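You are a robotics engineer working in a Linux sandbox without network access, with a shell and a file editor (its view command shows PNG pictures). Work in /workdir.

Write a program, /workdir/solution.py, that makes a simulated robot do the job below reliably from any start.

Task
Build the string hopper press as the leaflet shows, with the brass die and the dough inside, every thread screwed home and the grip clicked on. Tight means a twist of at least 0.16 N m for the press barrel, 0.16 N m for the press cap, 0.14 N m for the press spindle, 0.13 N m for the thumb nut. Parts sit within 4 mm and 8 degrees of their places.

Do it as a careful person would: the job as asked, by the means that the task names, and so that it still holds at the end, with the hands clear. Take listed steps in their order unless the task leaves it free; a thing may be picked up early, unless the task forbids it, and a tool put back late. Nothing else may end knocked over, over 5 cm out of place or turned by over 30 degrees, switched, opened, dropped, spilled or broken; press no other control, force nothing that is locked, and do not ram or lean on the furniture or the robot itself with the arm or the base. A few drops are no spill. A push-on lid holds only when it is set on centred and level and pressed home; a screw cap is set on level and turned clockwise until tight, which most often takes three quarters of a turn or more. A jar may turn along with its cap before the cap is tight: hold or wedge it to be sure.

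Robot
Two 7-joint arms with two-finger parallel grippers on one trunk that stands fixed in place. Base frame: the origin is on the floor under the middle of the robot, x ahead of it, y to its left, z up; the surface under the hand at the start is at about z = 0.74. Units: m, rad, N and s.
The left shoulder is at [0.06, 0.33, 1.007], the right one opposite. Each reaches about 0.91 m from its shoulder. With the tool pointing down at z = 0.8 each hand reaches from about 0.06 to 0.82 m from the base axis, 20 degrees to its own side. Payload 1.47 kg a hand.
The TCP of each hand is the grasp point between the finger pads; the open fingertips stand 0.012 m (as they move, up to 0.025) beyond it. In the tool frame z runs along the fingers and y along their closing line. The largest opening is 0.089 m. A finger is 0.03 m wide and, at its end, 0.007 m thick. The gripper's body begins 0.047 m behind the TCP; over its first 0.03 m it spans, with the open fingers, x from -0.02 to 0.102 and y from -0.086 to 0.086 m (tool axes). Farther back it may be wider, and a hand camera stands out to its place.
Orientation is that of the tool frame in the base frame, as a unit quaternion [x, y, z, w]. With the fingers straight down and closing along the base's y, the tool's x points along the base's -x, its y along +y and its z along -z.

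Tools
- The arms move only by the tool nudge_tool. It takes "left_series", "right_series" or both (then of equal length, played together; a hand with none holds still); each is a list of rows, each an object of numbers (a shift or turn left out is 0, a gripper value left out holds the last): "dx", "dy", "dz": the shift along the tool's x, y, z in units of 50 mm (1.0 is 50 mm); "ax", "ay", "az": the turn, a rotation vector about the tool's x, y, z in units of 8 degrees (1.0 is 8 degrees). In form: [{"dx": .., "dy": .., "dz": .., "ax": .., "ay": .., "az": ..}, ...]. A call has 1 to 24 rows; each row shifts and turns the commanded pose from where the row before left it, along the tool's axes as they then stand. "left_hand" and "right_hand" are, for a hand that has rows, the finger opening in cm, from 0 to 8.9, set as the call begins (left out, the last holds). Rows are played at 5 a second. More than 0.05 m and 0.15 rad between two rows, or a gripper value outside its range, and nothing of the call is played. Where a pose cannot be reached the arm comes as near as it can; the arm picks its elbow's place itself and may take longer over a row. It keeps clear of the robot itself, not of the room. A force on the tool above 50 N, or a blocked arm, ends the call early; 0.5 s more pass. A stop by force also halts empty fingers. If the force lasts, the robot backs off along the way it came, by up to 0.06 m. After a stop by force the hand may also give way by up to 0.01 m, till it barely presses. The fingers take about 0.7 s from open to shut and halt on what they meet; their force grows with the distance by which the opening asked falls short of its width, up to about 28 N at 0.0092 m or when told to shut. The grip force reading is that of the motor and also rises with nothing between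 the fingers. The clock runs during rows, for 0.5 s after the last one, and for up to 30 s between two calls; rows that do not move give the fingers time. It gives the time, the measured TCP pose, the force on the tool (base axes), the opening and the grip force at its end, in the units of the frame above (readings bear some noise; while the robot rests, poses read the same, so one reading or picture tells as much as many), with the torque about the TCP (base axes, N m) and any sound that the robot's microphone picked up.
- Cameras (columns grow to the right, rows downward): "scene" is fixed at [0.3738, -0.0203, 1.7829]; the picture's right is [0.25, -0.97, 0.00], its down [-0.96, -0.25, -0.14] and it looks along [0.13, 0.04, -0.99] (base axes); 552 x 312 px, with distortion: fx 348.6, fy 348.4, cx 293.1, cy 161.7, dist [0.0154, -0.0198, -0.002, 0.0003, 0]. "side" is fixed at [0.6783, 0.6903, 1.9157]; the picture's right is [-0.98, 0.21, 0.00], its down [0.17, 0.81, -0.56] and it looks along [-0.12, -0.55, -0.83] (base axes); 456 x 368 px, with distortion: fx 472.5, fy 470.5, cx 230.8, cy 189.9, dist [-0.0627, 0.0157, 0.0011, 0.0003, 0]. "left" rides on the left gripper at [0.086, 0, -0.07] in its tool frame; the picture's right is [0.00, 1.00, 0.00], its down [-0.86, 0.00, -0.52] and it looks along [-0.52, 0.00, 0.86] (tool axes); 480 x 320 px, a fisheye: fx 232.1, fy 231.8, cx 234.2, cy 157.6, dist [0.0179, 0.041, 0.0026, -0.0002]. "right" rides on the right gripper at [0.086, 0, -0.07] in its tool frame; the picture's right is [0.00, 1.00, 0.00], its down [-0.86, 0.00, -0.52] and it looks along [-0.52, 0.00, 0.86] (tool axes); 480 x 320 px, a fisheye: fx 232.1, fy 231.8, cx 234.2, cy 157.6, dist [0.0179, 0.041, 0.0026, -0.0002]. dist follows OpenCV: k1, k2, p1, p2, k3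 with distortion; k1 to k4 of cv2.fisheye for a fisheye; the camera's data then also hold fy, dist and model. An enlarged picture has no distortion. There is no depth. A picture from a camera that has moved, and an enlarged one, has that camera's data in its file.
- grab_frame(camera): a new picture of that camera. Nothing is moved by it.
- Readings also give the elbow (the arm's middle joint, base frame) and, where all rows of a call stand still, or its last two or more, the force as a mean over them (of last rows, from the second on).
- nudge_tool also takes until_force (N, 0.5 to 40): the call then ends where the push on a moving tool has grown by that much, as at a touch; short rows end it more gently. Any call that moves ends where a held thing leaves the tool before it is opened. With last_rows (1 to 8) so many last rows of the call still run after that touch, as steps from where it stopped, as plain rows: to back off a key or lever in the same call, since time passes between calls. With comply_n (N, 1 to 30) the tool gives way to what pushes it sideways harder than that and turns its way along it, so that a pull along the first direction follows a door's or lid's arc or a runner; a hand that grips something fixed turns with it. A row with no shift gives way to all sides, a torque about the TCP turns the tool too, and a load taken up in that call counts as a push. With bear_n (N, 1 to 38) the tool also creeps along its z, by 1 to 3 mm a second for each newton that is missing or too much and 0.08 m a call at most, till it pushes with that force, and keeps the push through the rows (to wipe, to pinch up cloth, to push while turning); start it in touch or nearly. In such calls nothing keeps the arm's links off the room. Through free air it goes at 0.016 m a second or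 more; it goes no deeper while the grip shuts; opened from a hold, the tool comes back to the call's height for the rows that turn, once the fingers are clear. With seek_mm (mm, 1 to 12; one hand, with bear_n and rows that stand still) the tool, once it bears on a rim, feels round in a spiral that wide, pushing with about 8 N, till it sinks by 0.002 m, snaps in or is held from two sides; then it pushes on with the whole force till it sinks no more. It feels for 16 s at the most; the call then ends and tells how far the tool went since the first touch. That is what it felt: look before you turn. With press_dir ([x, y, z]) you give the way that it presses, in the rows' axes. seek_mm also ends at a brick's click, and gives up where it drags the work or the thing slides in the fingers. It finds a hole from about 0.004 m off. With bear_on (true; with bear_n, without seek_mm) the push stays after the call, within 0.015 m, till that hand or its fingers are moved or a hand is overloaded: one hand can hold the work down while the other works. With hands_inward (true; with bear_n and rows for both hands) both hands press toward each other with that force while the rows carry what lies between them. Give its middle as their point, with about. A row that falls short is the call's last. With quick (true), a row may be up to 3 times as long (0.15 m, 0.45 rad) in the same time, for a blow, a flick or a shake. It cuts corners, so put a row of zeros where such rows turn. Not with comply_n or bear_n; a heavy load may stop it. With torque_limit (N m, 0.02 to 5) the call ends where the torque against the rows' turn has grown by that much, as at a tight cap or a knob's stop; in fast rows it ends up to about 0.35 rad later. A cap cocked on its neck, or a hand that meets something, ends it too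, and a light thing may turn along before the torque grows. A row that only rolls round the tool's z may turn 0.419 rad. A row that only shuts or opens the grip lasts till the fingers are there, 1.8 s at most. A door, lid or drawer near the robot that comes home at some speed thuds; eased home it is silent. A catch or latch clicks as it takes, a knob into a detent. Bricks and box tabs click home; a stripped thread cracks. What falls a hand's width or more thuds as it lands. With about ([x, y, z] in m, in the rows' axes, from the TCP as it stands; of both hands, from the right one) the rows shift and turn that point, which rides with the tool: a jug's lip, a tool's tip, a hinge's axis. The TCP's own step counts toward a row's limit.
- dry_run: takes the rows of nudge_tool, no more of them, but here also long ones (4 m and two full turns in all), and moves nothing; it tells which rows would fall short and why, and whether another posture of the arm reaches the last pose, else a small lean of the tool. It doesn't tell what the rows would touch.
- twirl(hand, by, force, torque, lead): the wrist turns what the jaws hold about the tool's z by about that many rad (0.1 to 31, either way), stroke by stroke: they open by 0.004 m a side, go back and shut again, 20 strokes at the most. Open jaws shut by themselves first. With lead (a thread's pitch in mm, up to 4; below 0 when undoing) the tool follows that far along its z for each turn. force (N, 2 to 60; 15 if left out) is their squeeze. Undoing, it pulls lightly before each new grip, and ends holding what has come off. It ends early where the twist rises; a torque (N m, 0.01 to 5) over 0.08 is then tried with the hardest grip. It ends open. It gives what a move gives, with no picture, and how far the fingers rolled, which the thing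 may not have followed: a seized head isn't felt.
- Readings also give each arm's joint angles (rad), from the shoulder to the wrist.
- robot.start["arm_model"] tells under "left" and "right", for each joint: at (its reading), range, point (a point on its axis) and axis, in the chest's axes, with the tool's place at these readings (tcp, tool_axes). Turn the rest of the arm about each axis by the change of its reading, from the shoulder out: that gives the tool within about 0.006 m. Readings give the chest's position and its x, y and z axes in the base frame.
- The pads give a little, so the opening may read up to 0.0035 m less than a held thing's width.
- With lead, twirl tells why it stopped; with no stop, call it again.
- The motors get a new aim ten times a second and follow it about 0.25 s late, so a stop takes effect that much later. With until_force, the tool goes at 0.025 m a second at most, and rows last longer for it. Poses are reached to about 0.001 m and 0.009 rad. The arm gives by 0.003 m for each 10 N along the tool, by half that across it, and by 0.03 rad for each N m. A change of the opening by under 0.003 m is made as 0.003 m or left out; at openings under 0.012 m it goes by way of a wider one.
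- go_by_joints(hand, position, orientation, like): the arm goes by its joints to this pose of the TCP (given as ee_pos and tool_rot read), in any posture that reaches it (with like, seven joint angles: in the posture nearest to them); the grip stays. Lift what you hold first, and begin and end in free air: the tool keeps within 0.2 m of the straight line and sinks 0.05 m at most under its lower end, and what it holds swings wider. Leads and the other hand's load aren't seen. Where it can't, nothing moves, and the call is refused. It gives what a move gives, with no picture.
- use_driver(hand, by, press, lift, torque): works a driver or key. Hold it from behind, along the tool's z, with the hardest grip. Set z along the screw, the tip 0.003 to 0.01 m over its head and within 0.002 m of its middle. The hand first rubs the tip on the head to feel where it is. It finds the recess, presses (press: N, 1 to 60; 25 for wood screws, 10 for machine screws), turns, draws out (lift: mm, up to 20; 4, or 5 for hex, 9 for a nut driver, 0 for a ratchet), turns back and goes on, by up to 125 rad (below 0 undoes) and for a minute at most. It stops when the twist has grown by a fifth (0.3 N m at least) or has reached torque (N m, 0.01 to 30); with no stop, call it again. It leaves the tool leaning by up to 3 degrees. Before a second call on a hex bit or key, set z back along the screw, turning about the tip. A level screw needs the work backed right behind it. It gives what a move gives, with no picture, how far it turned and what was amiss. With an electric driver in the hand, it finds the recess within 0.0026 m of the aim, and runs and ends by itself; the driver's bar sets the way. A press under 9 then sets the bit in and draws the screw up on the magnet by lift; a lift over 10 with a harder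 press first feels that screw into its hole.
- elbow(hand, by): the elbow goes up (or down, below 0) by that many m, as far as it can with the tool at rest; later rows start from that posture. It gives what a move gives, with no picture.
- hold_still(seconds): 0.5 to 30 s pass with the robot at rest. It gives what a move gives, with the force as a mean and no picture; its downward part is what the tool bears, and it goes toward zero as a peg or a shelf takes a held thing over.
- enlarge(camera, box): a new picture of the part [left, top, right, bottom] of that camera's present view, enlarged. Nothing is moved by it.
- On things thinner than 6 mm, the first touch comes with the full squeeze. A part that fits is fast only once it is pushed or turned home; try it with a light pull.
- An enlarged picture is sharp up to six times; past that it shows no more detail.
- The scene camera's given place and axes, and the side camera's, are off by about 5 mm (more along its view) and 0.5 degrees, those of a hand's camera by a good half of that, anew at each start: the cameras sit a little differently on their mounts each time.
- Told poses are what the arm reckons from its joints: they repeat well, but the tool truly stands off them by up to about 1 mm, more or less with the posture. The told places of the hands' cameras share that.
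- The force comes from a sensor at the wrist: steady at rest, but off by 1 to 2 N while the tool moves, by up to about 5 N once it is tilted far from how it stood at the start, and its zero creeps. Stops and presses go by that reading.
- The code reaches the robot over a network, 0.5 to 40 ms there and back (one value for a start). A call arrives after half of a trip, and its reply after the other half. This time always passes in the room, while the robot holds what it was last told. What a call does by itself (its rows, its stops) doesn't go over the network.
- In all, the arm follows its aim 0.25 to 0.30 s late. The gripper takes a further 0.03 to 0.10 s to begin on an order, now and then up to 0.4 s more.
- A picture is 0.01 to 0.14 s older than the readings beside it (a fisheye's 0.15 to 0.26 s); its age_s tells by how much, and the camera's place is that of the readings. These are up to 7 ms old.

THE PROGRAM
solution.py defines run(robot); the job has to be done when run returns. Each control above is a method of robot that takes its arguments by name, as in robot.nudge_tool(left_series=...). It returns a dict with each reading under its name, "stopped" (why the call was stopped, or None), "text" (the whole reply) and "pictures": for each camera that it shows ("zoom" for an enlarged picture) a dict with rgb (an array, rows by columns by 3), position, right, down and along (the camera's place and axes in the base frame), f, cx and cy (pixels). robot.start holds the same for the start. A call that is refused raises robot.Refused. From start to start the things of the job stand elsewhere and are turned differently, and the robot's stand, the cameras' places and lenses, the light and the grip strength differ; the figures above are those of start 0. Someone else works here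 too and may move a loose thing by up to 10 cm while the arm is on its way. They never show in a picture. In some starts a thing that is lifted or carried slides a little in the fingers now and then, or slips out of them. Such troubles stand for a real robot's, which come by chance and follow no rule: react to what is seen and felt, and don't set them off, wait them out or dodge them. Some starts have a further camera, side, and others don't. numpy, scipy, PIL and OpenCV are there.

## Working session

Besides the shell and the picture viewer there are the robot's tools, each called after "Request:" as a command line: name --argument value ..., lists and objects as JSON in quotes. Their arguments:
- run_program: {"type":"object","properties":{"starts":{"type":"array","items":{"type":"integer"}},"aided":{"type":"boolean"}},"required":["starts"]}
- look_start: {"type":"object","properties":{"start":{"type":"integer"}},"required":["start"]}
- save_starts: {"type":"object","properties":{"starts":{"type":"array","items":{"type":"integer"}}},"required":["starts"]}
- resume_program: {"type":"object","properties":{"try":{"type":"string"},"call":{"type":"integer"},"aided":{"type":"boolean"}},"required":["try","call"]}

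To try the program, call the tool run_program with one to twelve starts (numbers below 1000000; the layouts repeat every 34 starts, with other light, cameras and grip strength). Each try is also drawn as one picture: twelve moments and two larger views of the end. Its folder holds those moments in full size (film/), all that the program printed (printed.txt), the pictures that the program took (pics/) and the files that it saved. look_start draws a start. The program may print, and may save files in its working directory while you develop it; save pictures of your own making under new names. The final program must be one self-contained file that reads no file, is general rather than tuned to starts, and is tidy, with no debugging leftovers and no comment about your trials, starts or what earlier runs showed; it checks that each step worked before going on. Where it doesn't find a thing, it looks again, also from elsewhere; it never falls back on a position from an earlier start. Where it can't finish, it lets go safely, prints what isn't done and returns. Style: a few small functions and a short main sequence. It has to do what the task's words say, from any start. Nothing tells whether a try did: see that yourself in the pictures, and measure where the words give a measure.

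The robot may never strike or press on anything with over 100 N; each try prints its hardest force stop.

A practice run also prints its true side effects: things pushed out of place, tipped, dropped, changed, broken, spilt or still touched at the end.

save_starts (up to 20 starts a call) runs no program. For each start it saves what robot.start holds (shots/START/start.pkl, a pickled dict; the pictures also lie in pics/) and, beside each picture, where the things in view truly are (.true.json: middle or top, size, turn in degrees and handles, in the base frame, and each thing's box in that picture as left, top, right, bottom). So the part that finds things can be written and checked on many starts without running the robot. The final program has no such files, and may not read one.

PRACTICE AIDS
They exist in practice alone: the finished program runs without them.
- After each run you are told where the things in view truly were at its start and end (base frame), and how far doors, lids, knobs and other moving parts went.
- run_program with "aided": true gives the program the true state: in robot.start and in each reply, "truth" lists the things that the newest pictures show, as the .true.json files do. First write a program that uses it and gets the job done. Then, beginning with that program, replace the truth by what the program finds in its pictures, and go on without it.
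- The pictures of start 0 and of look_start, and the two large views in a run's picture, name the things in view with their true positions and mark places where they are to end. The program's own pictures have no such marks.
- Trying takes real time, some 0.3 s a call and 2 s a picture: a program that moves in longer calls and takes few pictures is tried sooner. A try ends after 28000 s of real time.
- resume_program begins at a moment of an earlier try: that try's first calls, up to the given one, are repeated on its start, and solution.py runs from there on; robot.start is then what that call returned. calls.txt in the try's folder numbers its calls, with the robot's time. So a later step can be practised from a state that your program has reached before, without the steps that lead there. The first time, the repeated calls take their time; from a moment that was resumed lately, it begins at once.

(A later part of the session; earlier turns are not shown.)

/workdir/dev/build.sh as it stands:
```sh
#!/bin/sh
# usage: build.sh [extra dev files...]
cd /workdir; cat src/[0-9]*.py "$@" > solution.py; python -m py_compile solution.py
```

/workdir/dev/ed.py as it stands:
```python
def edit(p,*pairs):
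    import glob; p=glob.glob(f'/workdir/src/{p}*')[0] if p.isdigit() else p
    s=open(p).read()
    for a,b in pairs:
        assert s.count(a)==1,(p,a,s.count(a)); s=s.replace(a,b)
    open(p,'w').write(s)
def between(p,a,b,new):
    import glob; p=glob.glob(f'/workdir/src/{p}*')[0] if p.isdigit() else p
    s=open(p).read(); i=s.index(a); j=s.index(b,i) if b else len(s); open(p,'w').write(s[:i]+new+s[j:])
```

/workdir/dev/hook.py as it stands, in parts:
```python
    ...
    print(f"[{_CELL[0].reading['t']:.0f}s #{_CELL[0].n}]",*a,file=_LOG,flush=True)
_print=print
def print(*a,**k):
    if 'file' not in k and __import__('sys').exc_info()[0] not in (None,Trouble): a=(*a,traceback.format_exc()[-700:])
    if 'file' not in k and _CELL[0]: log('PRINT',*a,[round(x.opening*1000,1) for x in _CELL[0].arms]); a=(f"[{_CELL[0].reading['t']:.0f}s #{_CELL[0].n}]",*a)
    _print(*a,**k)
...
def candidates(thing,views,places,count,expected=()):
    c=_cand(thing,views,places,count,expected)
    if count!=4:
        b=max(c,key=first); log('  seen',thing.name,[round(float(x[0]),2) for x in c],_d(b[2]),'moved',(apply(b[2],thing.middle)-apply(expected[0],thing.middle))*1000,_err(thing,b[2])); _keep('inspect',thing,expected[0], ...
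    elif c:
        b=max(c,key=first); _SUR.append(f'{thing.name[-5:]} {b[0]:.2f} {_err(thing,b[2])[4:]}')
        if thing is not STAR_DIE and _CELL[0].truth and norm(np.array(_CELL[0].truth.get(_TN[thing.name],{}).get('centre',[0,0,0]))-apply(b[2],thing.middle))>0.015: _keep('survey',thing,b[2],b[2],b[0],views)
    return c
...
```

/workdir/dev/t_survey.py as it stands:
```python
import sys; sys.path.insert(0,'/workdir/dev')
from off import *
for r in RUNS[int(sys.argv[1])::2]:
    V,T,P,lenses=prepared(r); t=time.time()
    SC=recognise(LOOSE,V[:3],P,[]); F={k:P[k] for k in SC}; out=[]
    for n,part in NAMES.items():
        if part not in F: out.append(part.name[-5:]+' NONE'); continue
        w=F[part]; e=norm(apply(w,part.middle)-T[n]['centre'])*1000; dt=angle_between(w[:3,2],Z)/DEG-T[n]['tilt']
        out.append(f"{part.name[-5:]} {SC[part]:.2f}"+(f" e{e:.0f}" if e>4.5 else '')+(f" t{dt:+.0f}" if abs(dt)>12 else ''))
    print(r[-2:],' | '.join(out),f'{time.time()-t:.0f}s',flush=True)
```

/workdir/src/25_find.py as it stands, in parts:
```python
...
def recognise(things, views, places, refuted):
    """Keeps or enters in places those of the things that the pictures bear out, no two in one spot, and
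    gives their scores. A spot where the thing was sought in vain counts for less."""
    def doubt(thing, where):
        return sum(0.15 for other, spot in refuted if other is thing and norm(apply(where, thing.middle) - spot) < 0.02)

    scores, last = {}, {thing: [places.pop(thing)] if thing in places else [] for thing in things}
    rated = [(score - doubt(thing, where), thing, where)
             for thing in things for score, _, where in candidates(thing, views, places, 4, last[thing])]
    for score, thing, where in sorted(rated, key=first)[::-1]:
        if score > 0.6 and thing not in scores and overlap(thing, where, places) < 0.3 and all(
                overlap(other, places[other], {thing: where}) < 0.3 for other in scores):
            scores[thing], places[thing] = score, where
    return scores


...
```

Request:
run_program --starts '[77,78,80,81,82,83,84]' --aided true

```text
start 77: the program ran to its end; ended at 1495 s after 685 calls; force stops 0; side effects: none; picture: runs/045_start77/film.png
truly, at the start (base frame, m): press stand middle [0.663, 0.003, 0.796], turned -90.0 degrees; brass die middle [0.586, 0.133, 0.757], turned -80.0 degrees; rice dough roll middle [0.719, 0.357, 0.76], turned 1.0 degrees; press piston middle [0.791, 0.037, 0.76], turned -41.0 degrees; press crank middle [0.645, -0.227, 0.762], turned 87.0 degrees; press barrel middle [0.742, 0.196, 0.777], turned -60.0 degrees; press cap middle [0.683, -0.123, 0.767], turned 96.0 degrees; press spindle middle [0.795, -0.081, 0.762], turned -175.0 degrees; thumb nut middle [0.566, -0.261, 0.759], turned 168.0 degrees; crank grip middle [0.802, -0.23, 0.761], turned -115.0 degrees; steel star die middle [0.573, 0.238, 0.757], turned 90.0 degrees; beech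 board middle [0.663, 0.003, 0.757], turned -90.0 degrees
truly, at the end (base frame, m): press stand middle [0.605, -0.023, 0.796], turned -94.0 degrees; brass die middle [0.605, -0.023, 0.843], turned -81.0 degrees; rice dough roll middle [0.606, -0.023, 0.872], turned -115.0 degrees; press piston middle [0.605, -0.023, 0.904], turned -90.0 degrees; press crank middle [0.577, -0.022, 0.979], turned 178.0 degrees; press barrel middle [0.605, -0.023, 0.873], turned 88.0 degrees; press cap middle [0.605, -0.023, 0.92], turned 81.0 degrees; press spindle middle [0.605, -0.023, 0.953], turned 90.0 degrees; thumb nut middle [0.605, -0.023, 0.988], turned -173.0 degrees; crank grip middle [0.459, -0.112, 0.751], turned -124.0 degrees
ved',(apply(b[2],thing.middle)-apply(expected[0],thing.middle))*1000,_err(thing,b[2])); _keep('inspect',thing,expected[0],b[2],b[0],views)
ValueError: max() iterable argument is empty

[1442s #650] Trouble: max() iterable argument is empty 0, in inspect
    try: _insp(arm,thing)
         ~~~~~^^^^^^^^^^^
  File "solution.py", line 1274, in inspect
    score, _, where = max(sightings(cell, thing, views), key=first)
                          ~~~~~~~~~^^^^^^^^^^^^^^^^^^^^
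  File "solution.py", line 1262, in sightings
    found = candidates(thing, views, cell.places, 0, [] if thing in cell.mounted else [where])
  File "solution.py", line 1700, in candidates
    b=max(c,key=first); log('  seen',thing.name,[round(float(x[0]),2) for x in c],_d(b[2]),'moved',(apply(b[2],thing.middle)-apply(expected[0],thing.middle))*1000,_err(thing,b[2])); _keep('inspect',thing,expected[0],b[2],b[0],views)
ValueError: max() iterable argument is empty

[1466s #667] Trouble: max() iterable argument is empty 0, in inspect
    try: _insp(arm,thing)
         ~~~~~^^^^^^^^^^^
  File "solution.py", line 1274, in inspect
    score, _, where = max(sightings(cell, thing, views), key=first)
                          ~~~~~~~~~^^^^^^^^^^^^^^^^^^^^
  File "solution.py", line 1262, in sightings
    found = candidates(thing, views, cell.places, 0, [] if thing in cell.mounted else [where])
  File "solution.py", line 1700, in candidates
    b=max(c,key=first); log('  seen',thing.name,[round(float(x[0]),2) for x in c],_d(b[2]),'moved',(apply(b[2],thing.middle)-apply(expected[0],thing.middle))*1000,_err(thing,b[2])); _keep('inspect',thing,expected[0],b[2],b[0],views)
ValueError: max() iterable argument is empty

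[1491s #684] Trouble: max() iterable argument is empty 0, in inspect
    try: _insp(arm,thing)
         ~~~~~^^^^^^^^^^^
  File "solution.py", line 1274, in inspect
    score, _, where = max(sightings(cell, thing, views), key=first)
                          ~~~~~~~~~^^^^^^^^^^^^^^^^^^^^
  File "solution.py", line 1262, in sightings
    found = candidates(thing, views, cell.places, 0, [] if thing in cell.mounted else [where])
  File "solution.py", line 1700, in candidates
    b=max(c,key=first); log('  seen',thing.name,[round(float(x[0]),2) for x in c],_d(b[2]),'moved',(apply(b[2],thing.middle)-apply(expected[0],thing.middle))*1000,_err(thing,b[2])); _keep('inspect',thing,expected[0],b[2],b[0],views)
ValueError: max() iterable argument is empty

[1495s #685] Not done: the grip is not mounted

start 78: the program ran to its end; ended at 1309 s after 605 calls; force stops 0; side effects: none; picture: runs/045_start78/film.png
truly, at the start (base frame, m): press stand middle [0.663, 0.053, 0.796], turned -90.0 degrees; brass die middle [0.508, 0.189, 0.755], turned -137.0 degrees; rice dough roll middle [0.73, 0.406, 0.76], turned -7.0 degrees; press piston middle [0.645, 0.182, 0.76], turned 54.0 degrees; press crank middle [0.57, -0.16, 0.762], turned -77.0 degrees; press barrel middle [0.748, 0.193, 0.792], turned 90.0 degrees; press cap middle [0.769, -0.161, 0.767], turned 99.0 degrees; press spindle middle [0.75, -0.055, 0.762], turned 11.0 degrees; thumb nut middle [0.514, -0.127, 0.759], turned -56.0 degrees; crank grip middle [0.775, -0.272, 0.751], turned 143.0 degrees; steel star die middle [0.573, 0.288, 0.757], turned 90.0 degrees
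truly, at the end (base frame, m): press stand middle [0.596, 0.013, 0.796], turned -90.0 degrees; brass die middle [0.596, 0.013, 0.843], turned -63.0 degrees; rice dough roll middle [0.597, 0.014, 0.872], turned -28.0 degrees; press piston middle [0.596, 0.013, 0.904], turned 21.0 degrees; press crank middle [0.573, -0.003, 0.979], turned -146.0 degrees; press barrel middle [0.596, 0.013, 0.873], turned 89.0 degrees; press cap middle [0.596, 0.013, 0.92], turned 101.0 degrees; press spindle middle [0.596, 0.013, 0.953], turned -55.0 degrees; thumb nut middle [0.596, 0.013, 0.988], turned -67.0 degrees; crank grip middle [0.775, -0.272, 0.751], turned 143.0 degrees
ved',(apply(b[2],thing.middle)-apply(expected[0],thing.middle))*1000,_err(thing,b[2])); _keep('inspect',thing,expected[0],b[2],b[0],views)
ValueError: max() iterable argument is empty

[1261s #570] Trouble: max() iterable argument is empty 0, in inspect
    try: _insp(arm,thing)
         ~~~~~^^^^^^^^^^^
  File "solution.py", line 1274, in inspect
    score, _, where = max(sightings(cell, thing, views), key=first)
                          ~~~~~~~~~^^^^^^^^^^^^^^^^^^^^
  File "solution.py", line 1262, in sightings
    found = candidates(thing, views, cell.places, 0, [] if thing in cell.mounted else [where])
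  File "solution.py", line 1700, in candidates
    b=max(c,key=first); log('  seen',thing.name,[round(float(x[0]),2) for x in c],_d(b[2]),'moved',(apply(b[2],thing.middle)-apply(expected[0],thing.middle))*1000,_err(thing,b[2])); _keep('inspect',thing,expected[0],b[2],b[0],views)
ValueError: max() iterable argument is empty

[1284s #587] Trouble: max() iterable argument is empty 0, in inspect
    try: _insp(arm,thing)
         ~~~~~^^^^^^^^^^^
  File "solution.py", line 1274, in inspect
    score, _, where = max(sightings(cell, thing, views), key=first)
                          ~~~~~~~~~^^^^^^^^^^^^^^^^^^^^
  File "solution.py", line 1262, in sightings
    found = candidates(thing, views, cell.places, 0, [] if thing in cell.mounted else [where])
  File "solution.py", line 1700, in candidates
    b=max(c,key=first); log('  seen',thing.name,[round(float(x[0]),2) for x in c],_d(b[2]),'moved',(apply(b[2],thing.middle)-apply(expected[0],thing.middle))*1000,_err(thing,b[2])); _keep('inspect',thing,expected[0],b[2],b[0],views)
ValueError: max() iterable argument is empty

[1306s #604] Trouble: max() iterable argument is empty 0, in inspect
    try: _insp(arm,thing)
         ~~~~~^^^^^^^^^^^
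  File "solution.py", line 1274, in inspect
    score, _, where = max(sightings(cell, thing, views), key=first)
                          ~~~~~~~~~^^^^^^^^^^^^^^^^^^^^
  File "solution.py", line 1262, in sightings
    found = candidates(thing, views, cell.places, 0, [] if thing in cell.mounted else [where])
  File "solution.py", line 1700, in candidates
    b=max(c,key=first); log('  seen',thing.name,[round(float(x[0]),2) for x in c],_d(b[2]),'moved',(apply(b[2],thing.middle)-apply(expected[0],thing.middle))*1000,_err(thing,b[2])); _keep('inspect',thing,expected[0],b[2],b[0],views)
ValueError: max() iterable argument is empty

[1309s #605] Not done: the grip is not mounted

start 80: the program ran to its end; ended at 1367 s after 620 calls; force stops 0; side effects: none; picture: runs/045_start80/film.png
truly, at the start (base frame, m): press stand middle [0.679, 0.045, 0.796], turned -174.0 degrees; brass die middle [0.542, 0.194, 0.757], turned 86.0 degrees; rice dough roll middle [0.651, 0.386, 0.762], turned -56.0 degrees; press piston middle [0.636, 0.175, 0.76], turned 34.0 degrees; press crank middle [0.513, -0.1, 0.762], turned -90.0 degrees; press barrel middle [0.729, 0.217, 0.777], turned 97.0 degrees; press cap middle [0.601, -0.149, 0.767], turned 107.0 degrees; press spindle middle [0.726, -0.118, 0.762], turned 44.0 degrees; thumb nut middle [0.595, -0.232, 0.759], turned 102.0 degrees; crank grip middle [0.688, -0.203, 0.761], turned -64.0 degrees; steel star die middle [0.523, 0.288, 0.757], turned 90.0 degrees; beech board middle [0.613, 0.053, 0.757], turned -90.0 degrees
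truly, at the end (base frame, m): press stand middle [0.597, -0.012, 0.796], turned -173.0 degrees; brass die middle [0.597, -0.012, 0.843], turned 44.0 degrees; rice dough roll middle [0.595, -0.012, 0.872], turned -67.0 degrees; press piston middle [0.597, -0.012, 0.904], turned 23.0 degrees; press crank middle [0.57, -0.003, 0.979], turned 162.0 degrees; press barrel middle [0.597, -0.012, 0.873], turned -107.0 degrees; press cap middle [0.597, -0.012, 0.92], turned 90.0 degrees; press spindle middle [0.597, -0.012, 0.953], turned 72.0 degrees; thumb nut middle [0.597, -0.012, 0.988], turned 66.0 degrees; crank grip middle [0.689, -0.202, 0.761], turned 14.0 degrees
ved',(apply(b[2],thing.middle)-apply(expected[0],thing.middle))*1000,_err(thing,b[2])); _keep('inspect',thing,expected[0],b[2],b[0],views)
ValueError: max() iterable argument is empty

[1314s #585] Trouble: max() iterable argument is empty 0, in inspect
    try: _insp(arm,thing)
         ~~~~~^^^^^^^^^^^
  File "solution.py", line 1274, in inspect
    score, _, where = max(sightings(cell, thing, views), key=first)
                          ~~~~~~~~~^^^^^^^^^^^^^^^^^^^^
  File "solution.py", line 1262, in sightings
    found = candidates(thing, views, cell.places, 0, [] if thing in cell.mounted else [where])
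  File "solution.py", line 1700, in candidates
    b=max(c,key=first); log('  seen',thing.name,[round(float(x[0]),2) for x in c],_d(b[2]),'moved',(apply(b[2],thing.middle)-apply(expected[0],thing.middle))*1000,_err(thing,b[2])); _keep('inspect',thing,expected[0],b[2],b[0],views)
ValueError: max() iterable argument is empty

[1339s #602] Trouble: max() iterable argument is empty 0, in inspect
    try: _insp(arm,thing)
         ~~~~~^^^^^^^^^^^
  File "solution.py", line 1274, in inspect
    score, _, where = max(sightings(cell, thing, views), key=first)
                          ~~~~~~~~~^^^^^^^^^^^^^^^^^^^^
  File "solution.py", line 1262, in sightings
    found = candidates(thing, views, cell.places, 0, [] if thing in cell.mounted else [where])
  File "solution.py", line 1700, in candidates
    b=max(c,key=first); log('  seen',thing.name,[round(float(x[0]),2) for x in c],_d(b[2]),'moved',(apply(b[2],thing.middle)-apply(expected[0],thing.middle))*1000,_err(thing,b[2])); _keep('inspect',thing,expected[0],b[2],b[0],views)
ValueError: max() iterable argument is empty

[1363s #619] Trouble: max() iterable argument is empty 0, in inspect
    try: _insp(arm,thing)
         ~~~~~^^^^^^^^^^^
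  File "solution.py", line 1274, in inspect
    score, _, where = max(sightings(cell, thing, views), key=first)
                          ~~~~~~~~~^^^^^^^^^^^^^^^^^^^^
  File "solution.py", line 1262, in sightings
    found = candidates(thing, views, cell.places, 0, [] if thing in cell.mounted else [where])
  File "solution.py", line 1700, in candidates
    b=max(c,key=first); log('  seen',thing.name,[round(float(x[0]),2) for x in c],_d(b[2]),'moved',(apply(b[2],thing.middle)-apply(expected[0],thing.middle))*1000,_err(thing,b[2])); _keep('inspect',thing,expected[0],b[2],b[0],views)
ValueError: max() iterable argument is empty

[1367s #620] Not done: the grip is not mounted

start 81: the program ran to its end; ended at 1326 s after 602 calls; force stops 0; side effects: none; picture: runs/045_start81/film.png
truly, at the start (base frame, m): press stand middle [0.641, 0.001, 0.796], turned 78.0 degrees; brass die middle [0.544, 0.156, 0.757], turned -172.0 degrees; rice dough roll middle [0.655, 0.274, 0.772], turned -56.0 degrees; press piston middle [0.608, 0.143, 0.76], turned 90.0 degrees; press crank middle [0.598, -0.328, 0.752], turned 35.0 degrees; press barrel middle [0.698, 0.143, 0.792], turned 90.0 degrees; press cap middle [0.595, -0.169, 0.767], turned -167.0 degrees; press spindle middle [0.73, -0.18, 0.762], turned 62.0 degrees; thumb nut middle [0.728, -0.282, 0.759], turned 3.0 degrees; crank grip middle [0.63, -0.235, 0.761], turned 111.0 degrees; steel star die middle [0.523, 0.238, 0.757], turned 90.0 degrees; beech board middle [0.613, 0.003, 0.757], turned -90.0 degrees; green napkin middle [0.588, -0.563, 0.763], its own corners [[0.603, -0.567, 0.741], [0.621, -0.46, 0.741], [0.556, -0.495, 0.754], [0.571, -0.683, 0.741]], 23% lying open
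truly, at the end (base frame, m): press stand middle [0.603, -0.013, 0.796], turned 78.0 degrees; brass die middle [0.603, -0.013, 0.843], turned 157.0 degrees; rice dough roll middle [0.602, -0.012, 0.872], turned -68.0 degrees; press piston middle [0.604, -0.013, 0.904], turned 108.0 degrees; press crank middle [0.575, -0.017, 0.979], turned -172.0 degrees; press barrel middle [0.603, -0.013, 0.873], turned 65.0 degrees; press cap middle [0.603, -0.013, 0.92], turned -162.0 degrees; press spindle middle [0.603, -0.013, 0.953], turned 98.0 degrees; thumb nut middle [0.603, -0.013, 0.988], turned 39.0 degrees; crank grip middle [0.631, -0.234, 0.761], turned 30.0 degrees
ved',(apply(b[2],thing.middle)-apply(expected[0],thing.middle))*1000,_err(thing,b[2])); _keep('inspect',thing,expected[0],b[2],b[0],views)
ValueError: max() iterable argument is empty

[1276s #567] Trouble: max() iterable argument is empty 0, in inspect
    try: _insp(arm,thing)
         ~~~~~^^^^^^^^^^^
  File "solution.py", line 1274, in inspect
    score, _, where = max(sightings(cell, thing, views), key=first)
                          ~~~~~~~~~^^^^^^^^^^^^^^^^^^^^
  File "solution.py", line 1262, in sightings
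    found = candidates(thing, views, cell.places, 0, [] if thing in cell.mounted else [where])
  File "solution.py", line 1700, in candidates
    b=max(c,key=first); log('  seen',thing.name,[round(float(x[0]),2) for x in c],_d(b[2]),'moved',(apply(b[2],thing.middle)-apply(expected[0],thing.middle))*1000,_err(thing,b[2])); _keep('inspect',thing,expected[0],b[2],b[0],views)
ValueError: max() iterable argument is empty

[1300s #584] Trouble: max() iterable argument is empty 0, in inspect
    try: _insp(arm,thing)
         ~~~~~^^^^^^^^^^^
  File "solution.py", line 1274, in inspect
    score, _, where = max(sightings(cell, thing, views), key=first)
                          ~~~~~~~~~^^^^^^^^^^^^^^^^^^^^
  File "solution.py", line 1262, in sightings
    found = candidates(thing, views, cell.places, 0, [] if thing in cell.mounted else [where])
  File "solution.py", line 1700, in candidates
    b=max(c,key=first); log('  seen',thing.name,[round(float(x[0]),2) for x in c],_d(b[2]),'moved',(apply(b[2],thing.middle)-apply(expected[0],thing.middle))*1000,_err(thing,b[2])); _keep('inspect',thing,expected[0],b[2],b[0],views)
ValueError: max() iterable argument is empty

[1322s #601] Trouble: max() iterable argument is empty 0, in inspect
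    try: _insp(arm,thing)
         ~~~~~^^^^^^^^^^^
  File "solution.py", line 1274, in inspect
    score, _, where = max(sightings(cell, thing, views), key=first)
                          ~~~~~~~~~^^^^^^^^^^^^^^^^^^^^
  File "solution.py", line 1262, in sightings
    found = candidates(thing, views, cell.places, 0, [] if thing in cell.mounted else [where])
  File "solution.py", line 1700, in candidates
    b=max(c,key=first); log('  seen',thing.name,[round(float(x[0]),2) for x in c],_d(b[2]),'moved',(apply(b[2],thing.middle)-apply(expected[0],thing.middle))*1000,_err(thing,b[2])); _keep('inspect',thing,expected[0],b[2],b[0],views)
ValueError: max() iterable argument is empty

[1326s #602] Not done: the grip is not mounted

start 82: the program ran to its end; ended at 1395 s after 643 calls; force stops 0; side effects: none; picture: runs/045_start82/film.png
truly, at the start (base frame, m): press stand middle [0.672, -0.048, 0.796], turned 89.0 degrees; brass die middle [0.479, 0.093, 0.757], turned 166.0 degrees; rice dough roll middle [0.66, 0.273, 0.762], turned -54.0 degrees; press piston middle [0.627, 0.137, 0.76], turned -9.0 degrees; press crank middle [0.53, -0.215, 0.762], turned -52.0 degrees; press barrel middle [0.724, 0.095, 0.777], turned -42.0 degrees; press cap middle [0.603, -0.187, 0.767], turned 90.0 degrees; press spindle middle [0.685, -0.241, 0.762], turned 67.0 degrees; thumb nut middle [0.651, -0.318, 0.759], turned 123.0 degrees; crank grip middle [0.578, -0.343, 0.761], turned -174.0 degrees; steel star die middle [0.523, 0.188, 0.757], turned 90.0 degrees; beech board middle [0.613, -0.047, 0.757], turned -90.0 degrees
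truly, at the end (base frame, m): press stand middle [0.612, -0.04, 0.796], turned 88.0 degrees; brass die middle [0.613, -0.041, 0.843], turned 113.0 degrees; rice dough roll middle [0.613, -0.039, 0.872], turned -93.0 degrees; press piston middle [0.612, -0.041, 0.904], turned -9.0 degrees; press crank middle [0.596, -0.017, 0.979], turned 125.0 degrees; press barrel middle [0.612, -0.04, 0.873], turned 102.0 degrees; press cap middle [0.612, -0.04, 0.92], turned 108.0 degrees; press spindle middle [0.612, -0.04, 0.953], turned 126.0 degrees; thumb nut middle [0.612, -0.04, 0.988], turned 154.0 degrees; crank grip middle [0.577, -0.343, 0.761], turned -174.0 degrees
ved',(apply(b[2],thing.middle)-apply(expected[0],thing.middle))*1000,_err(thing,b[2])); _keep('inspect',thing,expected[0],b[2],b[0],views)
ValueError: max() iterable argument is empty

[1344s #608] Trouble: max() iterable argument is empty 0, in inspect
    try: _insp(arm,thing)
         ~~~~~^^^^^^^^^^^
  File "solution.py", line 1274, in inspect
    score, _, where = max(sightings(cell, thing, views), key=first)
                          ~~~~~~~~~^^^^^^^^^^^^^^^^^^^^
  File "solution.py", line 1262, in sightings
    found = candidates(thing, views, cell.places, 0, [] if thing in cell.mounted else [where])
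  File "solution.py", line 1700, in candidates
    b=max(c,key=first); log('  seen',thing.name,[round(float(x[0]),2) for x in c],_d(b[2]),'moved',(apply(b[2],thing.middle)-apply(expected[0],thing.middle))*1000,_err(thing,b[2])); _keep('inspect',thing,expected[0],b[2],b[0],views)
ValueError: max() iterable argument is empty

[1366s #625] Trouble: max() iterable argument is empty 0, in inspect
    try: _insp(arm,thing)
         ~~~~~^^^^^^^^^^^
  File "solution.py", line 1274, in inspect
    score, _, where = max(sightings(cell, thing, views), key=first)
                          ~~~~~~~~~^^^^^^^^^^^^^^^^^^^^
  File "solution.py", line 1262, in sightings
    found = candidates(thing, views, cell.places, 0, [] if thing in cell.mounted else [where])
  File "solution.py", line 1700, in candidates
    b=max(c,key=first); log('  seen',thing.name,[round(float(x[0]),2) for x in c],_d(b[2]),'moved',(apply(b[2],thing.middle)-apply(expected[0],thing.middle))*1000,_err(thing,b[2])); _keep('inspect',thing,expected[0],b[2],b[0],views)
ValueError: max() iterable argument is empty

[1391s #642] Trouble: max() iterable argument is empty 0, in inspect
    try: _insp(arm,thing)
         ~~~~~^^^^^^^^^^^
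  File "solution.py", line 1274, in inspect
    score, _, where = max(sightings(cell, thing, views), key=first)
                          ~~~~~~~~~^^^^^^^^^^^^^^^^^^^^
  File "solution.py", line 1262, in sightings
    found = candidates(thing, views, cell.places, 0, [] if thing in cell.mounted else [where])
  File "solution.py", line 1700, in candidates
    b=max(c,key=first); log('  seen',thing.name,[round(float(x[0]),2) for x in c],_d(b[2]),'moved',(apply(b[2],thing.middle)-apply(expected[0],thing.middle))*1000,_err(thing,b[2])); _keep('inspect',thing,expected[0],b[2],b[0],views)
ValueError: max() iterable argument is empty

[1395s #643] Not done: the grip is not mounted

start 83: the program ran to its end; ended at 1308 s after 601 calls; force stops 0; side effects: none; picture: runs/045_start83/film.png
truly, at the start (base frame, m): press stand middle [0.605, 0.033, 0.796], turned -87.0 degrees; brass die middle [0.538, 0.178, 0.757], turned -128.0 degrees; rice dough roll middle [0.668, 0.274, 0.772], turned 112.0 degrees; press piston middle [0.734, 0.064, 0.76], turned -6.0 degrees; press crank middle [0.467, -0.147, 0.762], turned 26.0 degrees; press barrel middle [0.67, 0.204, 0.777], turned 122.0 degrees; press cap middle [0.602, -0.107, 0.767], turned 93.0 degrees; press spindle middle [0.729, -0.008, 0.762], turned -116.0 degrees; thumb nut middle [0.727, -0.224, 0.759], turned -38.0 degrees; crank grip middle [0.608, -0.263, 0.761], turned 117.0 degrees; steel star die middle [0.503, 0.263, 0.757], turned 93.0 degrees; beech board middle [0.605, 0.033, 0.757], turned -87.0 degrees
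truly, at the end (base frame, m): press stand middle [0.578, 0.027, 0.796], turned -87.0 degrees; brass die middle [0.578, 0.027, 0.843], turned -141.0 degrees; rice dough roll middle [0.576, 0.028, 0.872], turned 94.0 degrees; press piston middle [0.577, 0.027, 0.904], turned -41.0 degrees; press crank middle [0.55, 0.025, 0.979], turned -178.0 degrees; press barrel middle [0.578, 0.027, 0.873], turned 93.0 degrees; press cap middle [0.578, 0.027, 0.92], turned 93.0 degrees; press spindle middle [0.578, 0.027, 0.953], turned 93.0 degrees; thumb nut middle [0.578, 0.027, 0.988], turned -26.0 degrees; crank grip middle [0.608, -0.263, 0.761], turned 117.0 degrees
ved',(apply(b[2],thing.middle)-apply(expected[0],thing.middle))*1000,_err(thing,b[2])); _keep('inspect',thing,expected[0],b[2],b[0],views)
ValueError: max() iterable argument is empty

[1259s #566] Trouble: max() iterable argument is empty 0, in inspect
    try: _insp(arm,thing)
         ~~~~~^^^^^^^^^^^
  File "solution.py", line 1274, in inspect
    score, _, where = max(sightings(cell, thing, views), key=first)
                          ~~~~~~~~~^^^^^^^^^^^^^^^^^^^^
  File "solution.py", line 1262, in sightings
    found = candidates(thing, views, cell.places, 0, [] if thing in cell.mounted else [where])
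  File "solution.py", line 1700, in candidates
    b=max(c,key=first); log('  seen',thing.name,[round(float(x[0]),2) for x in c],_d(b[2]),'moved',(apply(b[2],thing.middle)-apply(expected[0],thing.middle))*1000,_err(thing,b[2])); _keep('inspect',thing,expected[0],b[2],b[0],views)
ValueError: max() iterable argument is empty

[1282s #583] Trouble: max() iterable argument is empty 0, in inspect
    try: _insp(arm,thing)
         ~~~~~^^^^^^^^^^^
  File "solution.py", line 1274, in inspect
    score, _, where = max(sightings(cell, thing, views), key=first)
                          ~~~~~~~~~^^^^^^^^^^^^^^^^^^^^
  File "solution.py", line 1262, in sightings
    found = candidates(thing, views, cell.places, 0, [] if thing in cell.mounted else [where])
  File "solution.py", line 1700, in candidates
    b=max(c,key=first); log('  seen',thing.name,[round(float(x[0]),2) for x in c],_d(b[2]),'moved',(apply(b[2],thing.middle)-apply(expected[0],thing.middle))*1000,_err(thing,b[2])); _keep('inspect',thing,expected[0],b[2],b[0],views)
ValueError: max() iterable argument is empty

[1304s #600] Trouble: max() iterable argument is empty 0, in inspect
    try: _insp(arm,thing)
         ~~~~~^^^^^^^^^^^
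  File "solution.py", line 1274, in inspect
    score, _, where = max(sightings(cell, thing, views), key=first)
                          ~~~~~~~~~^^^^^^^^^^^^^^^^^^^^
  File "solution.py", line 1262, in sightings
    found = candidates(thing, views, cell.places, 0, [] if thing in cell.mounted else [where])
  File "solution.py", line 1700, in candidates
    b=max(c,key=first); log('  seen',thing.name,[round(float(x[0]),2) for x in c],_d(b[2]),'moved',(apply(b[2],thing.middle)-apply(expected[0],thing.middle))*1000,_err(thing,b[2])); _keep('inspect',thing,expected[0],b[2],b[0],views)
ValueError: max() iterable argument is empty

[1308s #601] Not done: the grip is not mounted

start 84: the program ran to its end; ended at 1276 s after 609 calls; force stops 0; side effects: none; picture: runs/045_start84/film.png
truly, at the start (base frame, m): press stand middle [0.613, -0.047, 0.796], turned -90.0 degrees; brass die middle [0.523, 0.088, 0.757], turned 90.0 degrees; rice dough roll middle [0.721, 0.178, 0.772], turned 161.0 degrees; press piston middle [0.638, 0.161, 0.76], turned 83.0 degrees; press crank middle [0.72, -0.297, 0.762], turned 57.0 degrees; press barrel middle [0.741, 0.098, 0.777], turned -93.0 degrees; press cap middle [0.62, -0.227, 0.767], turned 1.0 degrees; press spindle middle [0.756, -0.019, 0.762], turned -164.0 degrees; thumb nut middle [0.653, -0.366, 0.75], turned 178.0 degrees; crank grip middle [0.684, -0.389, 0.751], turned -93.0 degrees; steel star die middle [0.523, 0.188, 0.757], turned 90.0 degrees; beech board middle [0.613, -0.047, 0.757], turned -90.0 degrees
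truly, at the end (base frame, m): press stand middle [0.613, -0.047, 0.796], turned -90.0 degrees; brass die middle [0.614, -0.047, 0.843], turned 120.0 degrees; rice dough roll middle [0.615, -0.047, 0.872], turned 140.0 degrees; press piston middle [0.613, -0.046, 0.904], turned 49.0 degrees; press crank middle [0.591, -0.03, 0.979], turned 142.0 degrees; press barrel middle [0.613, -0.047, 0.873], turned 51.0 degrees; press cap middle [0.613, -0.047, 0.92], turned 48.0 degrees; press spindle middle [0.613, -0.047, 0.953], turned -127.0 degrees; thumb nut middle [0.613, -0.047, 0.988], turned 168.0 degrees; crank grip middle [0.684, -0.389, 0.751], turned -93.0 degrees
ved',(apply(b[2],thing.middle)-apply(expected[0],thing.middle))*1000,_err(thing,b[2])); _keep('inspect',thing,expected[0],b[2],b[0],views)
ValueError: max() iterable argument is empty

[1230s #574] Trouble: max() iterable argument is empty 0, in inspect
    try: _insp(arm,thing)
         ~~~~~^^^^^^^^^^^
  File "solution.py", line 1274, in inspect
    score, _, where = max(sightings(cell, thing, views), key=first)
                          ~~~~~~~~~^^^^^^^^^^^^^^^^^^^^
  File "solution.py", line 1262, in sightings
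    found = candidates(thing, views, cell.places, 0, [] if thing in cell.mounted else [where])
  File "solution.py", line 1700, in candidates
    b=max(c,key=first); log('  seen',thing.name,[round(float(x[0]),2) for x in c],_d(b[2]),'moved',(apply(b[2],thing.middle)-apply(expected[0],thing.middle))*1000,_err(thing,b[2])); _keep('inspect',thing,expected[0],b[2],b[0],views)
ValueError: max() iterable argument is empty

[1252s #591] Trouble: max() iterable argument is empty 0, in inspect
    try: _insp(arm,thing)
         ~~~~~^^^^^^^^^^^
  File "solution.py", line 1274, in inspect
    score, _, where = max(sightings(cell, thing, views), key=first)
                          ~~~~~~~~~^^^^^^^^^^^^^^^^^^^^
  File "solution.py", line 1262, in sightings
    found = candidates(thing, views, cell.places, 0, [] if thing in cell.mounted else [where])
  File "solution.py", line 1700, in candidates
    b=max(c,key=first); log('  seen',thing.name,[round(float(x[0]),2) for x in c],_d(b[2]),'moved',(apply(b[2],thing.middle)-apply(expected[0],thing.middle))*1000,_err(thing,b[2])); _keep('inspect',thing,expected[0],b[2],b[0],views)
ValueError: max() iterable argument is empty

[1273s #608] Trouble: max() iterable argument is empty 0, in inspect
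    try: _insp(arm,thing)
         ~~~~~^^^^^^^^^^^
  File "solution.py", line 1274, in inspect
    score, _, where = max(sightings(cell, thing, views), key=first)
                          ~~~~~~~~~^^^^^^^^^^^^^^^^^^^^
  File "solution.py", line 1262, in sightings
    found = candidates(thing, views, cell.places, 0, [] if thing in cell.mounted else [where])
  File "solution.py", line 1700, in candidates
    b=max(c,key=first); log('  seen',thing.name,[round(float(x[0]),2) for x in c],_d(b[2]),'moved',(apply(b[2],thing.middle)-apply(expected[0],thing.middle))*1000,_err(thing,b[2])); _keep('inspect',thing,expected[0],b[2],b[0],views)
ValueError: max() iterable argument is empty

[1276s #609] Not done: the grip is not mounted
```

```bash
cd /workdir && python - <<'E'
import sys; sys.path.insert(0,'dev')
from ed import *
edit('dev/hook.py',("    if count!=4:","    if count!=4 and len(expected):"),("a=(*a,traceback.format_exc()[-700:])","a=(*a,traceback.format_exc()[-700:]) if not _TB else a; _TB.append(1)"),("_print=print\n","_print=print; _TB=[]\n"))
E
sh dev/build.sh dev/hook.py; grep -E "PRINT|ODD|refused" runs/045_*/log.txt | grep -v "max()" | grep -v "Not done"| cut -c1-200; for r in runs/045_*; do grep -c recognise $r/log.txt; done; grep -h recognise runs/045_start77/log.txt | head -4 | cut -c1-400; grep -h "upright spindle" runs/045*/log.txt | cut -c1-150
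```

```text
runs/045_start77/log.txt:[474s #243] PRINT Trouble: the fingers missed the piston [26.0, 88.4]
runs/045_start77/log.txt:[764s #375] refused go_by_joints it found no way there; nothing moved
runs/045_start80/log.txt:[139s #90] PRINT Trouble: the fingers missed the brass die [60.0, 88.5]
runs/045_start82/log.txt:[119s #75] PRINT Trouble: stopped in row 5 (left hand): the held thing left the tool; the commanded pose is now the measured one [25.2, 87.7]
runs/045_start82/log.txt:[373s #186] PRINT Trouble: stopped (left hand): the held thing left the tool; the commanded pose is now the measured one [34.7, 87.7]
15
13
13
13
14
12
12
[56s #42] recognise s die 0.78 [-0.2 -0.4  2.2]; arrel 0.88 [-0.2 -0.9  3.2]; dough 0.84 [-2.4 -2.4  5.5]; iston 1.00 [-1.4  0.3  3.5]; cap 1.05 [ 0.4  0.4 -0.2]; indle 0.76 [1.3 0.8 0.5]; crank 1.02 [ 0.3  0.3 -0. ]; b nut 0.88 [77.5  6.2 -2.9]; grip 0.85 [-1.  -0.1  2.3]; r die 0.91  FOUND ['cap', 'crank', 'piston', 'star die', 'barrel', 'grip', 'dough', 'brass die', 'spindle'] cpu 16
[90s #53] recognise s die 0.87 [-0.8 -0.5  1.2]; indle 0.69 [ 1.4  0.6 -0.7]; b nut 0.26 [76.2  5.8 -1. ]; r die 0.92  FOUND ['star die', 'brass die', 'spindle'] cpu 12
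[110s #60] recognise indle 0.74 [ 0.3  0.3 -0. ]; b nut 0.84 [ 0.   0.5 -2. ]; r die 0.91  FOUND ['star die', 'thumb nut', 'spindle'] cpu 11
[491s #256] recognise iston 1.01 [-0.   0.  -1.4]; cap 1.04 [ 0.7 -0.1 -0.1]; indle 0.73 [-0.1 -0.   2.3]; crank 1.02 [0.7 1.  0.7]; b nut 0.89 [77.9  5.  -1.4]; grip 0.87 [ 1.5  0.2 -0.9]; r die 0.91  FOUND ['cap', 'crank', 'piston', 'star die', 'grip', 'thumb nut', 'spindle'] cpu 13
[789s #393]   upright spindle 0.78 [604.3 -22.9 927. ] tilt 0.0 yaw 78 ERR [-0.7  0.1 -0.3]
[914s #408]   upright spindle 0.84 [604.  -22.7 915. ] tilt 0.0 yaw 90 ERR [-1.   0.3 -0.3]
[638s #309]   upright spindle 0.82 [596.6  13.3 927.6] tilt 0.1 yaw -57 ERR [0.6 0.4 0.2]
[766s #324]   upright spindle 0.81 [596.5  13.2 915.5] tilt 0.0 yaw -49 ERR [0.5 0.2 0.1]
[666s #325]   upright spindle 0.85 [597.4 -11.5 927.1] tilt 0.0 yaw -164 ERR [ 0.3  0.5 -0.3]
[792s #341]   upright spindle 0.82 [597.  -11.3 915.1] tilt 0.0 yaw -104 ERR [ 0.   0.7 -0.3]
[643s #313]   upright spindle 0.76 [603.2 -13.5 927.4] tilt 0.0 yaw -149 ERR [ 0.2 -0.5  0. ]
[769s #328]   upright spindle 0.82 [603.  -13.4 915.6] tilt 0.0 yaw -80 ERR [-0.1 -0.5  0.3]
[729s #349]   upright spindle 0.69 [611.3 -41.1 928.4] tilt 0.0 yaw -150 ERR [-0.7 -0.1  1. ]
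[854s #364]   upright spindle 0.81 [611.3 -40.3 915.7] tilt 0.0 yaw -57 ERR [-0.6 -0.3  0.4]
[641s #313]   upright spindle 0.78 [577.8  27.  926.8] tilt 0.0 yaw 88 ERR [-0.3 -0.1 -0.5]
[764s #328]   upright spindle 0.84 [577.7  26.8 914.7] tilt 0.0 yaw -179 ERR [-0.3 -0.2 -0.7]
[581s #292]   upright spindle 0.68 [616.5 -48.5 927.2] tilt 0.0 yaw -43 ERR [ 3.5 -1.5 -0.2]
[698s #308]   upright spindle 0.78 [615.  -46.8 915.3] tilt 0.0 yaw -29 ERR [ 2.   0.2 -0.1]
```

```bash
cd /workdir && python - <<'E'
import sys; sys.path.insert(0,'dev')
from ed import *
edit('25',('''    """Keeps or enters in places those of the things that the pictures bear out, no two in one spot, and
    gives their scores. A spot where the thing was sought in vain counts for less."""''','''    """Keeps or enters in places those of the things that the pictures bear out, and gives their scores.
    Of two in one spot the larger is the likelier. A spot where the thing was sought in vain counts for less."""'''),
("    for score, thing, where in sorted(rated, key=first)[::-1]:","    for score, thing, where in sorted(rated, key=lambda each: each[0] + 4 * each[1].radius)[::-1]:"))
E
sh dev/build.sh dev/hook.py; export OMP_NUM_THREADS=1 OPENBLAS_NUM_THREADS=1; (timeout 500 python dev/t_survey.py 0 & timeout 500 python dev/t_survey.py 1; wait) | cut -c1-200
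```

```text
41 s die 0.95 | arrel 1.05 | dough 0.83 e6 | iston 1.01 | cap 1.12 | indle 0.86 | crank 1.13 | b nut 1.01 | grip 0.71 | r die 0.89 15s
35 s die 0.94 | arrel 0.92 | dough 0.86 t+178 | iston 1.02 | cap 1.15 | indle 0.86 | crank 1.08 | b nut 0.90 | grip 0.83 | r die 0.90 16s
39 s die 0.92 e8 t+167 | arrel 0.92 | dough 0.94 e5 | iston 1.03 | cap 1.14 | indle 0.87 | crank 1.13 | b nut 0.96 | grip 0.74 | r die 0.90 16s
42 s die 0.86 t+14 | arrel 0.89 | dough 0.90 t+179 | iston 1.03 | cap 1.07 | indle 0.82 | crank 1.09 | b nut 0.90 | grip 0.81 t+27 | r die 0.92 15s
44 s die 0.98 | arrel 1.10 | dough 0.88 e6 | iston 1.04 | cap 1.12 | indle 0.76 | crank 1.06 | b nut 0.95 | grip 0.73 | r die 0.93 15s
50 s die 0.94 | arrel 0.90 | dough 0.93 t+180 | iston 1.01 | cap 1.11 | indle 0.75 | crank 1.05 | b nut 0.89 t+77 | grip 0.81 t+48 | r die 0.89 16s
51 s die 0.64 | arrel 0.87 | dough 0.91 | iston 1.02 | cap 1.05 | indle NONE | crank 1.00 | b nut 0.90 | grip 0.89 t+31 | r die 0.92 14s
55 s die 0.90 | arrel 0.91 | dough 0.90 | iston 1.03 | cap 1.13 | indle 1.08 | crank 1.05 | b nut 0.93 t+86 | grip 0.69 | r die 0.89 16s
56 s die 0.98 e10 t+146 | arrel 0.93 | dough 0.93 | iston 1.04 | cap 1.19 | indle 0.87 | crank 1.10 | b nut 0.90 | grip 0.89 t+16 | r die 0.88 16s
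64 s die 0.92 | arrel 0.89 | dough 0.93 t+174 | iston 1.03 | cap 1.09 | indle 0.87 | crank 0.97 | b nut 0.92 e7 t+120 | grip 0.78 t+18 | r die 0.87 15s
65 s die 0.99 | arrel 1.02 | dough 0.83 e7 | iston 1.04 | cap 1.12 | indle 0.81 | crank 1.06 | b nut 1.00 | grip 0.83 t+28 | r die 0.92 14s
```

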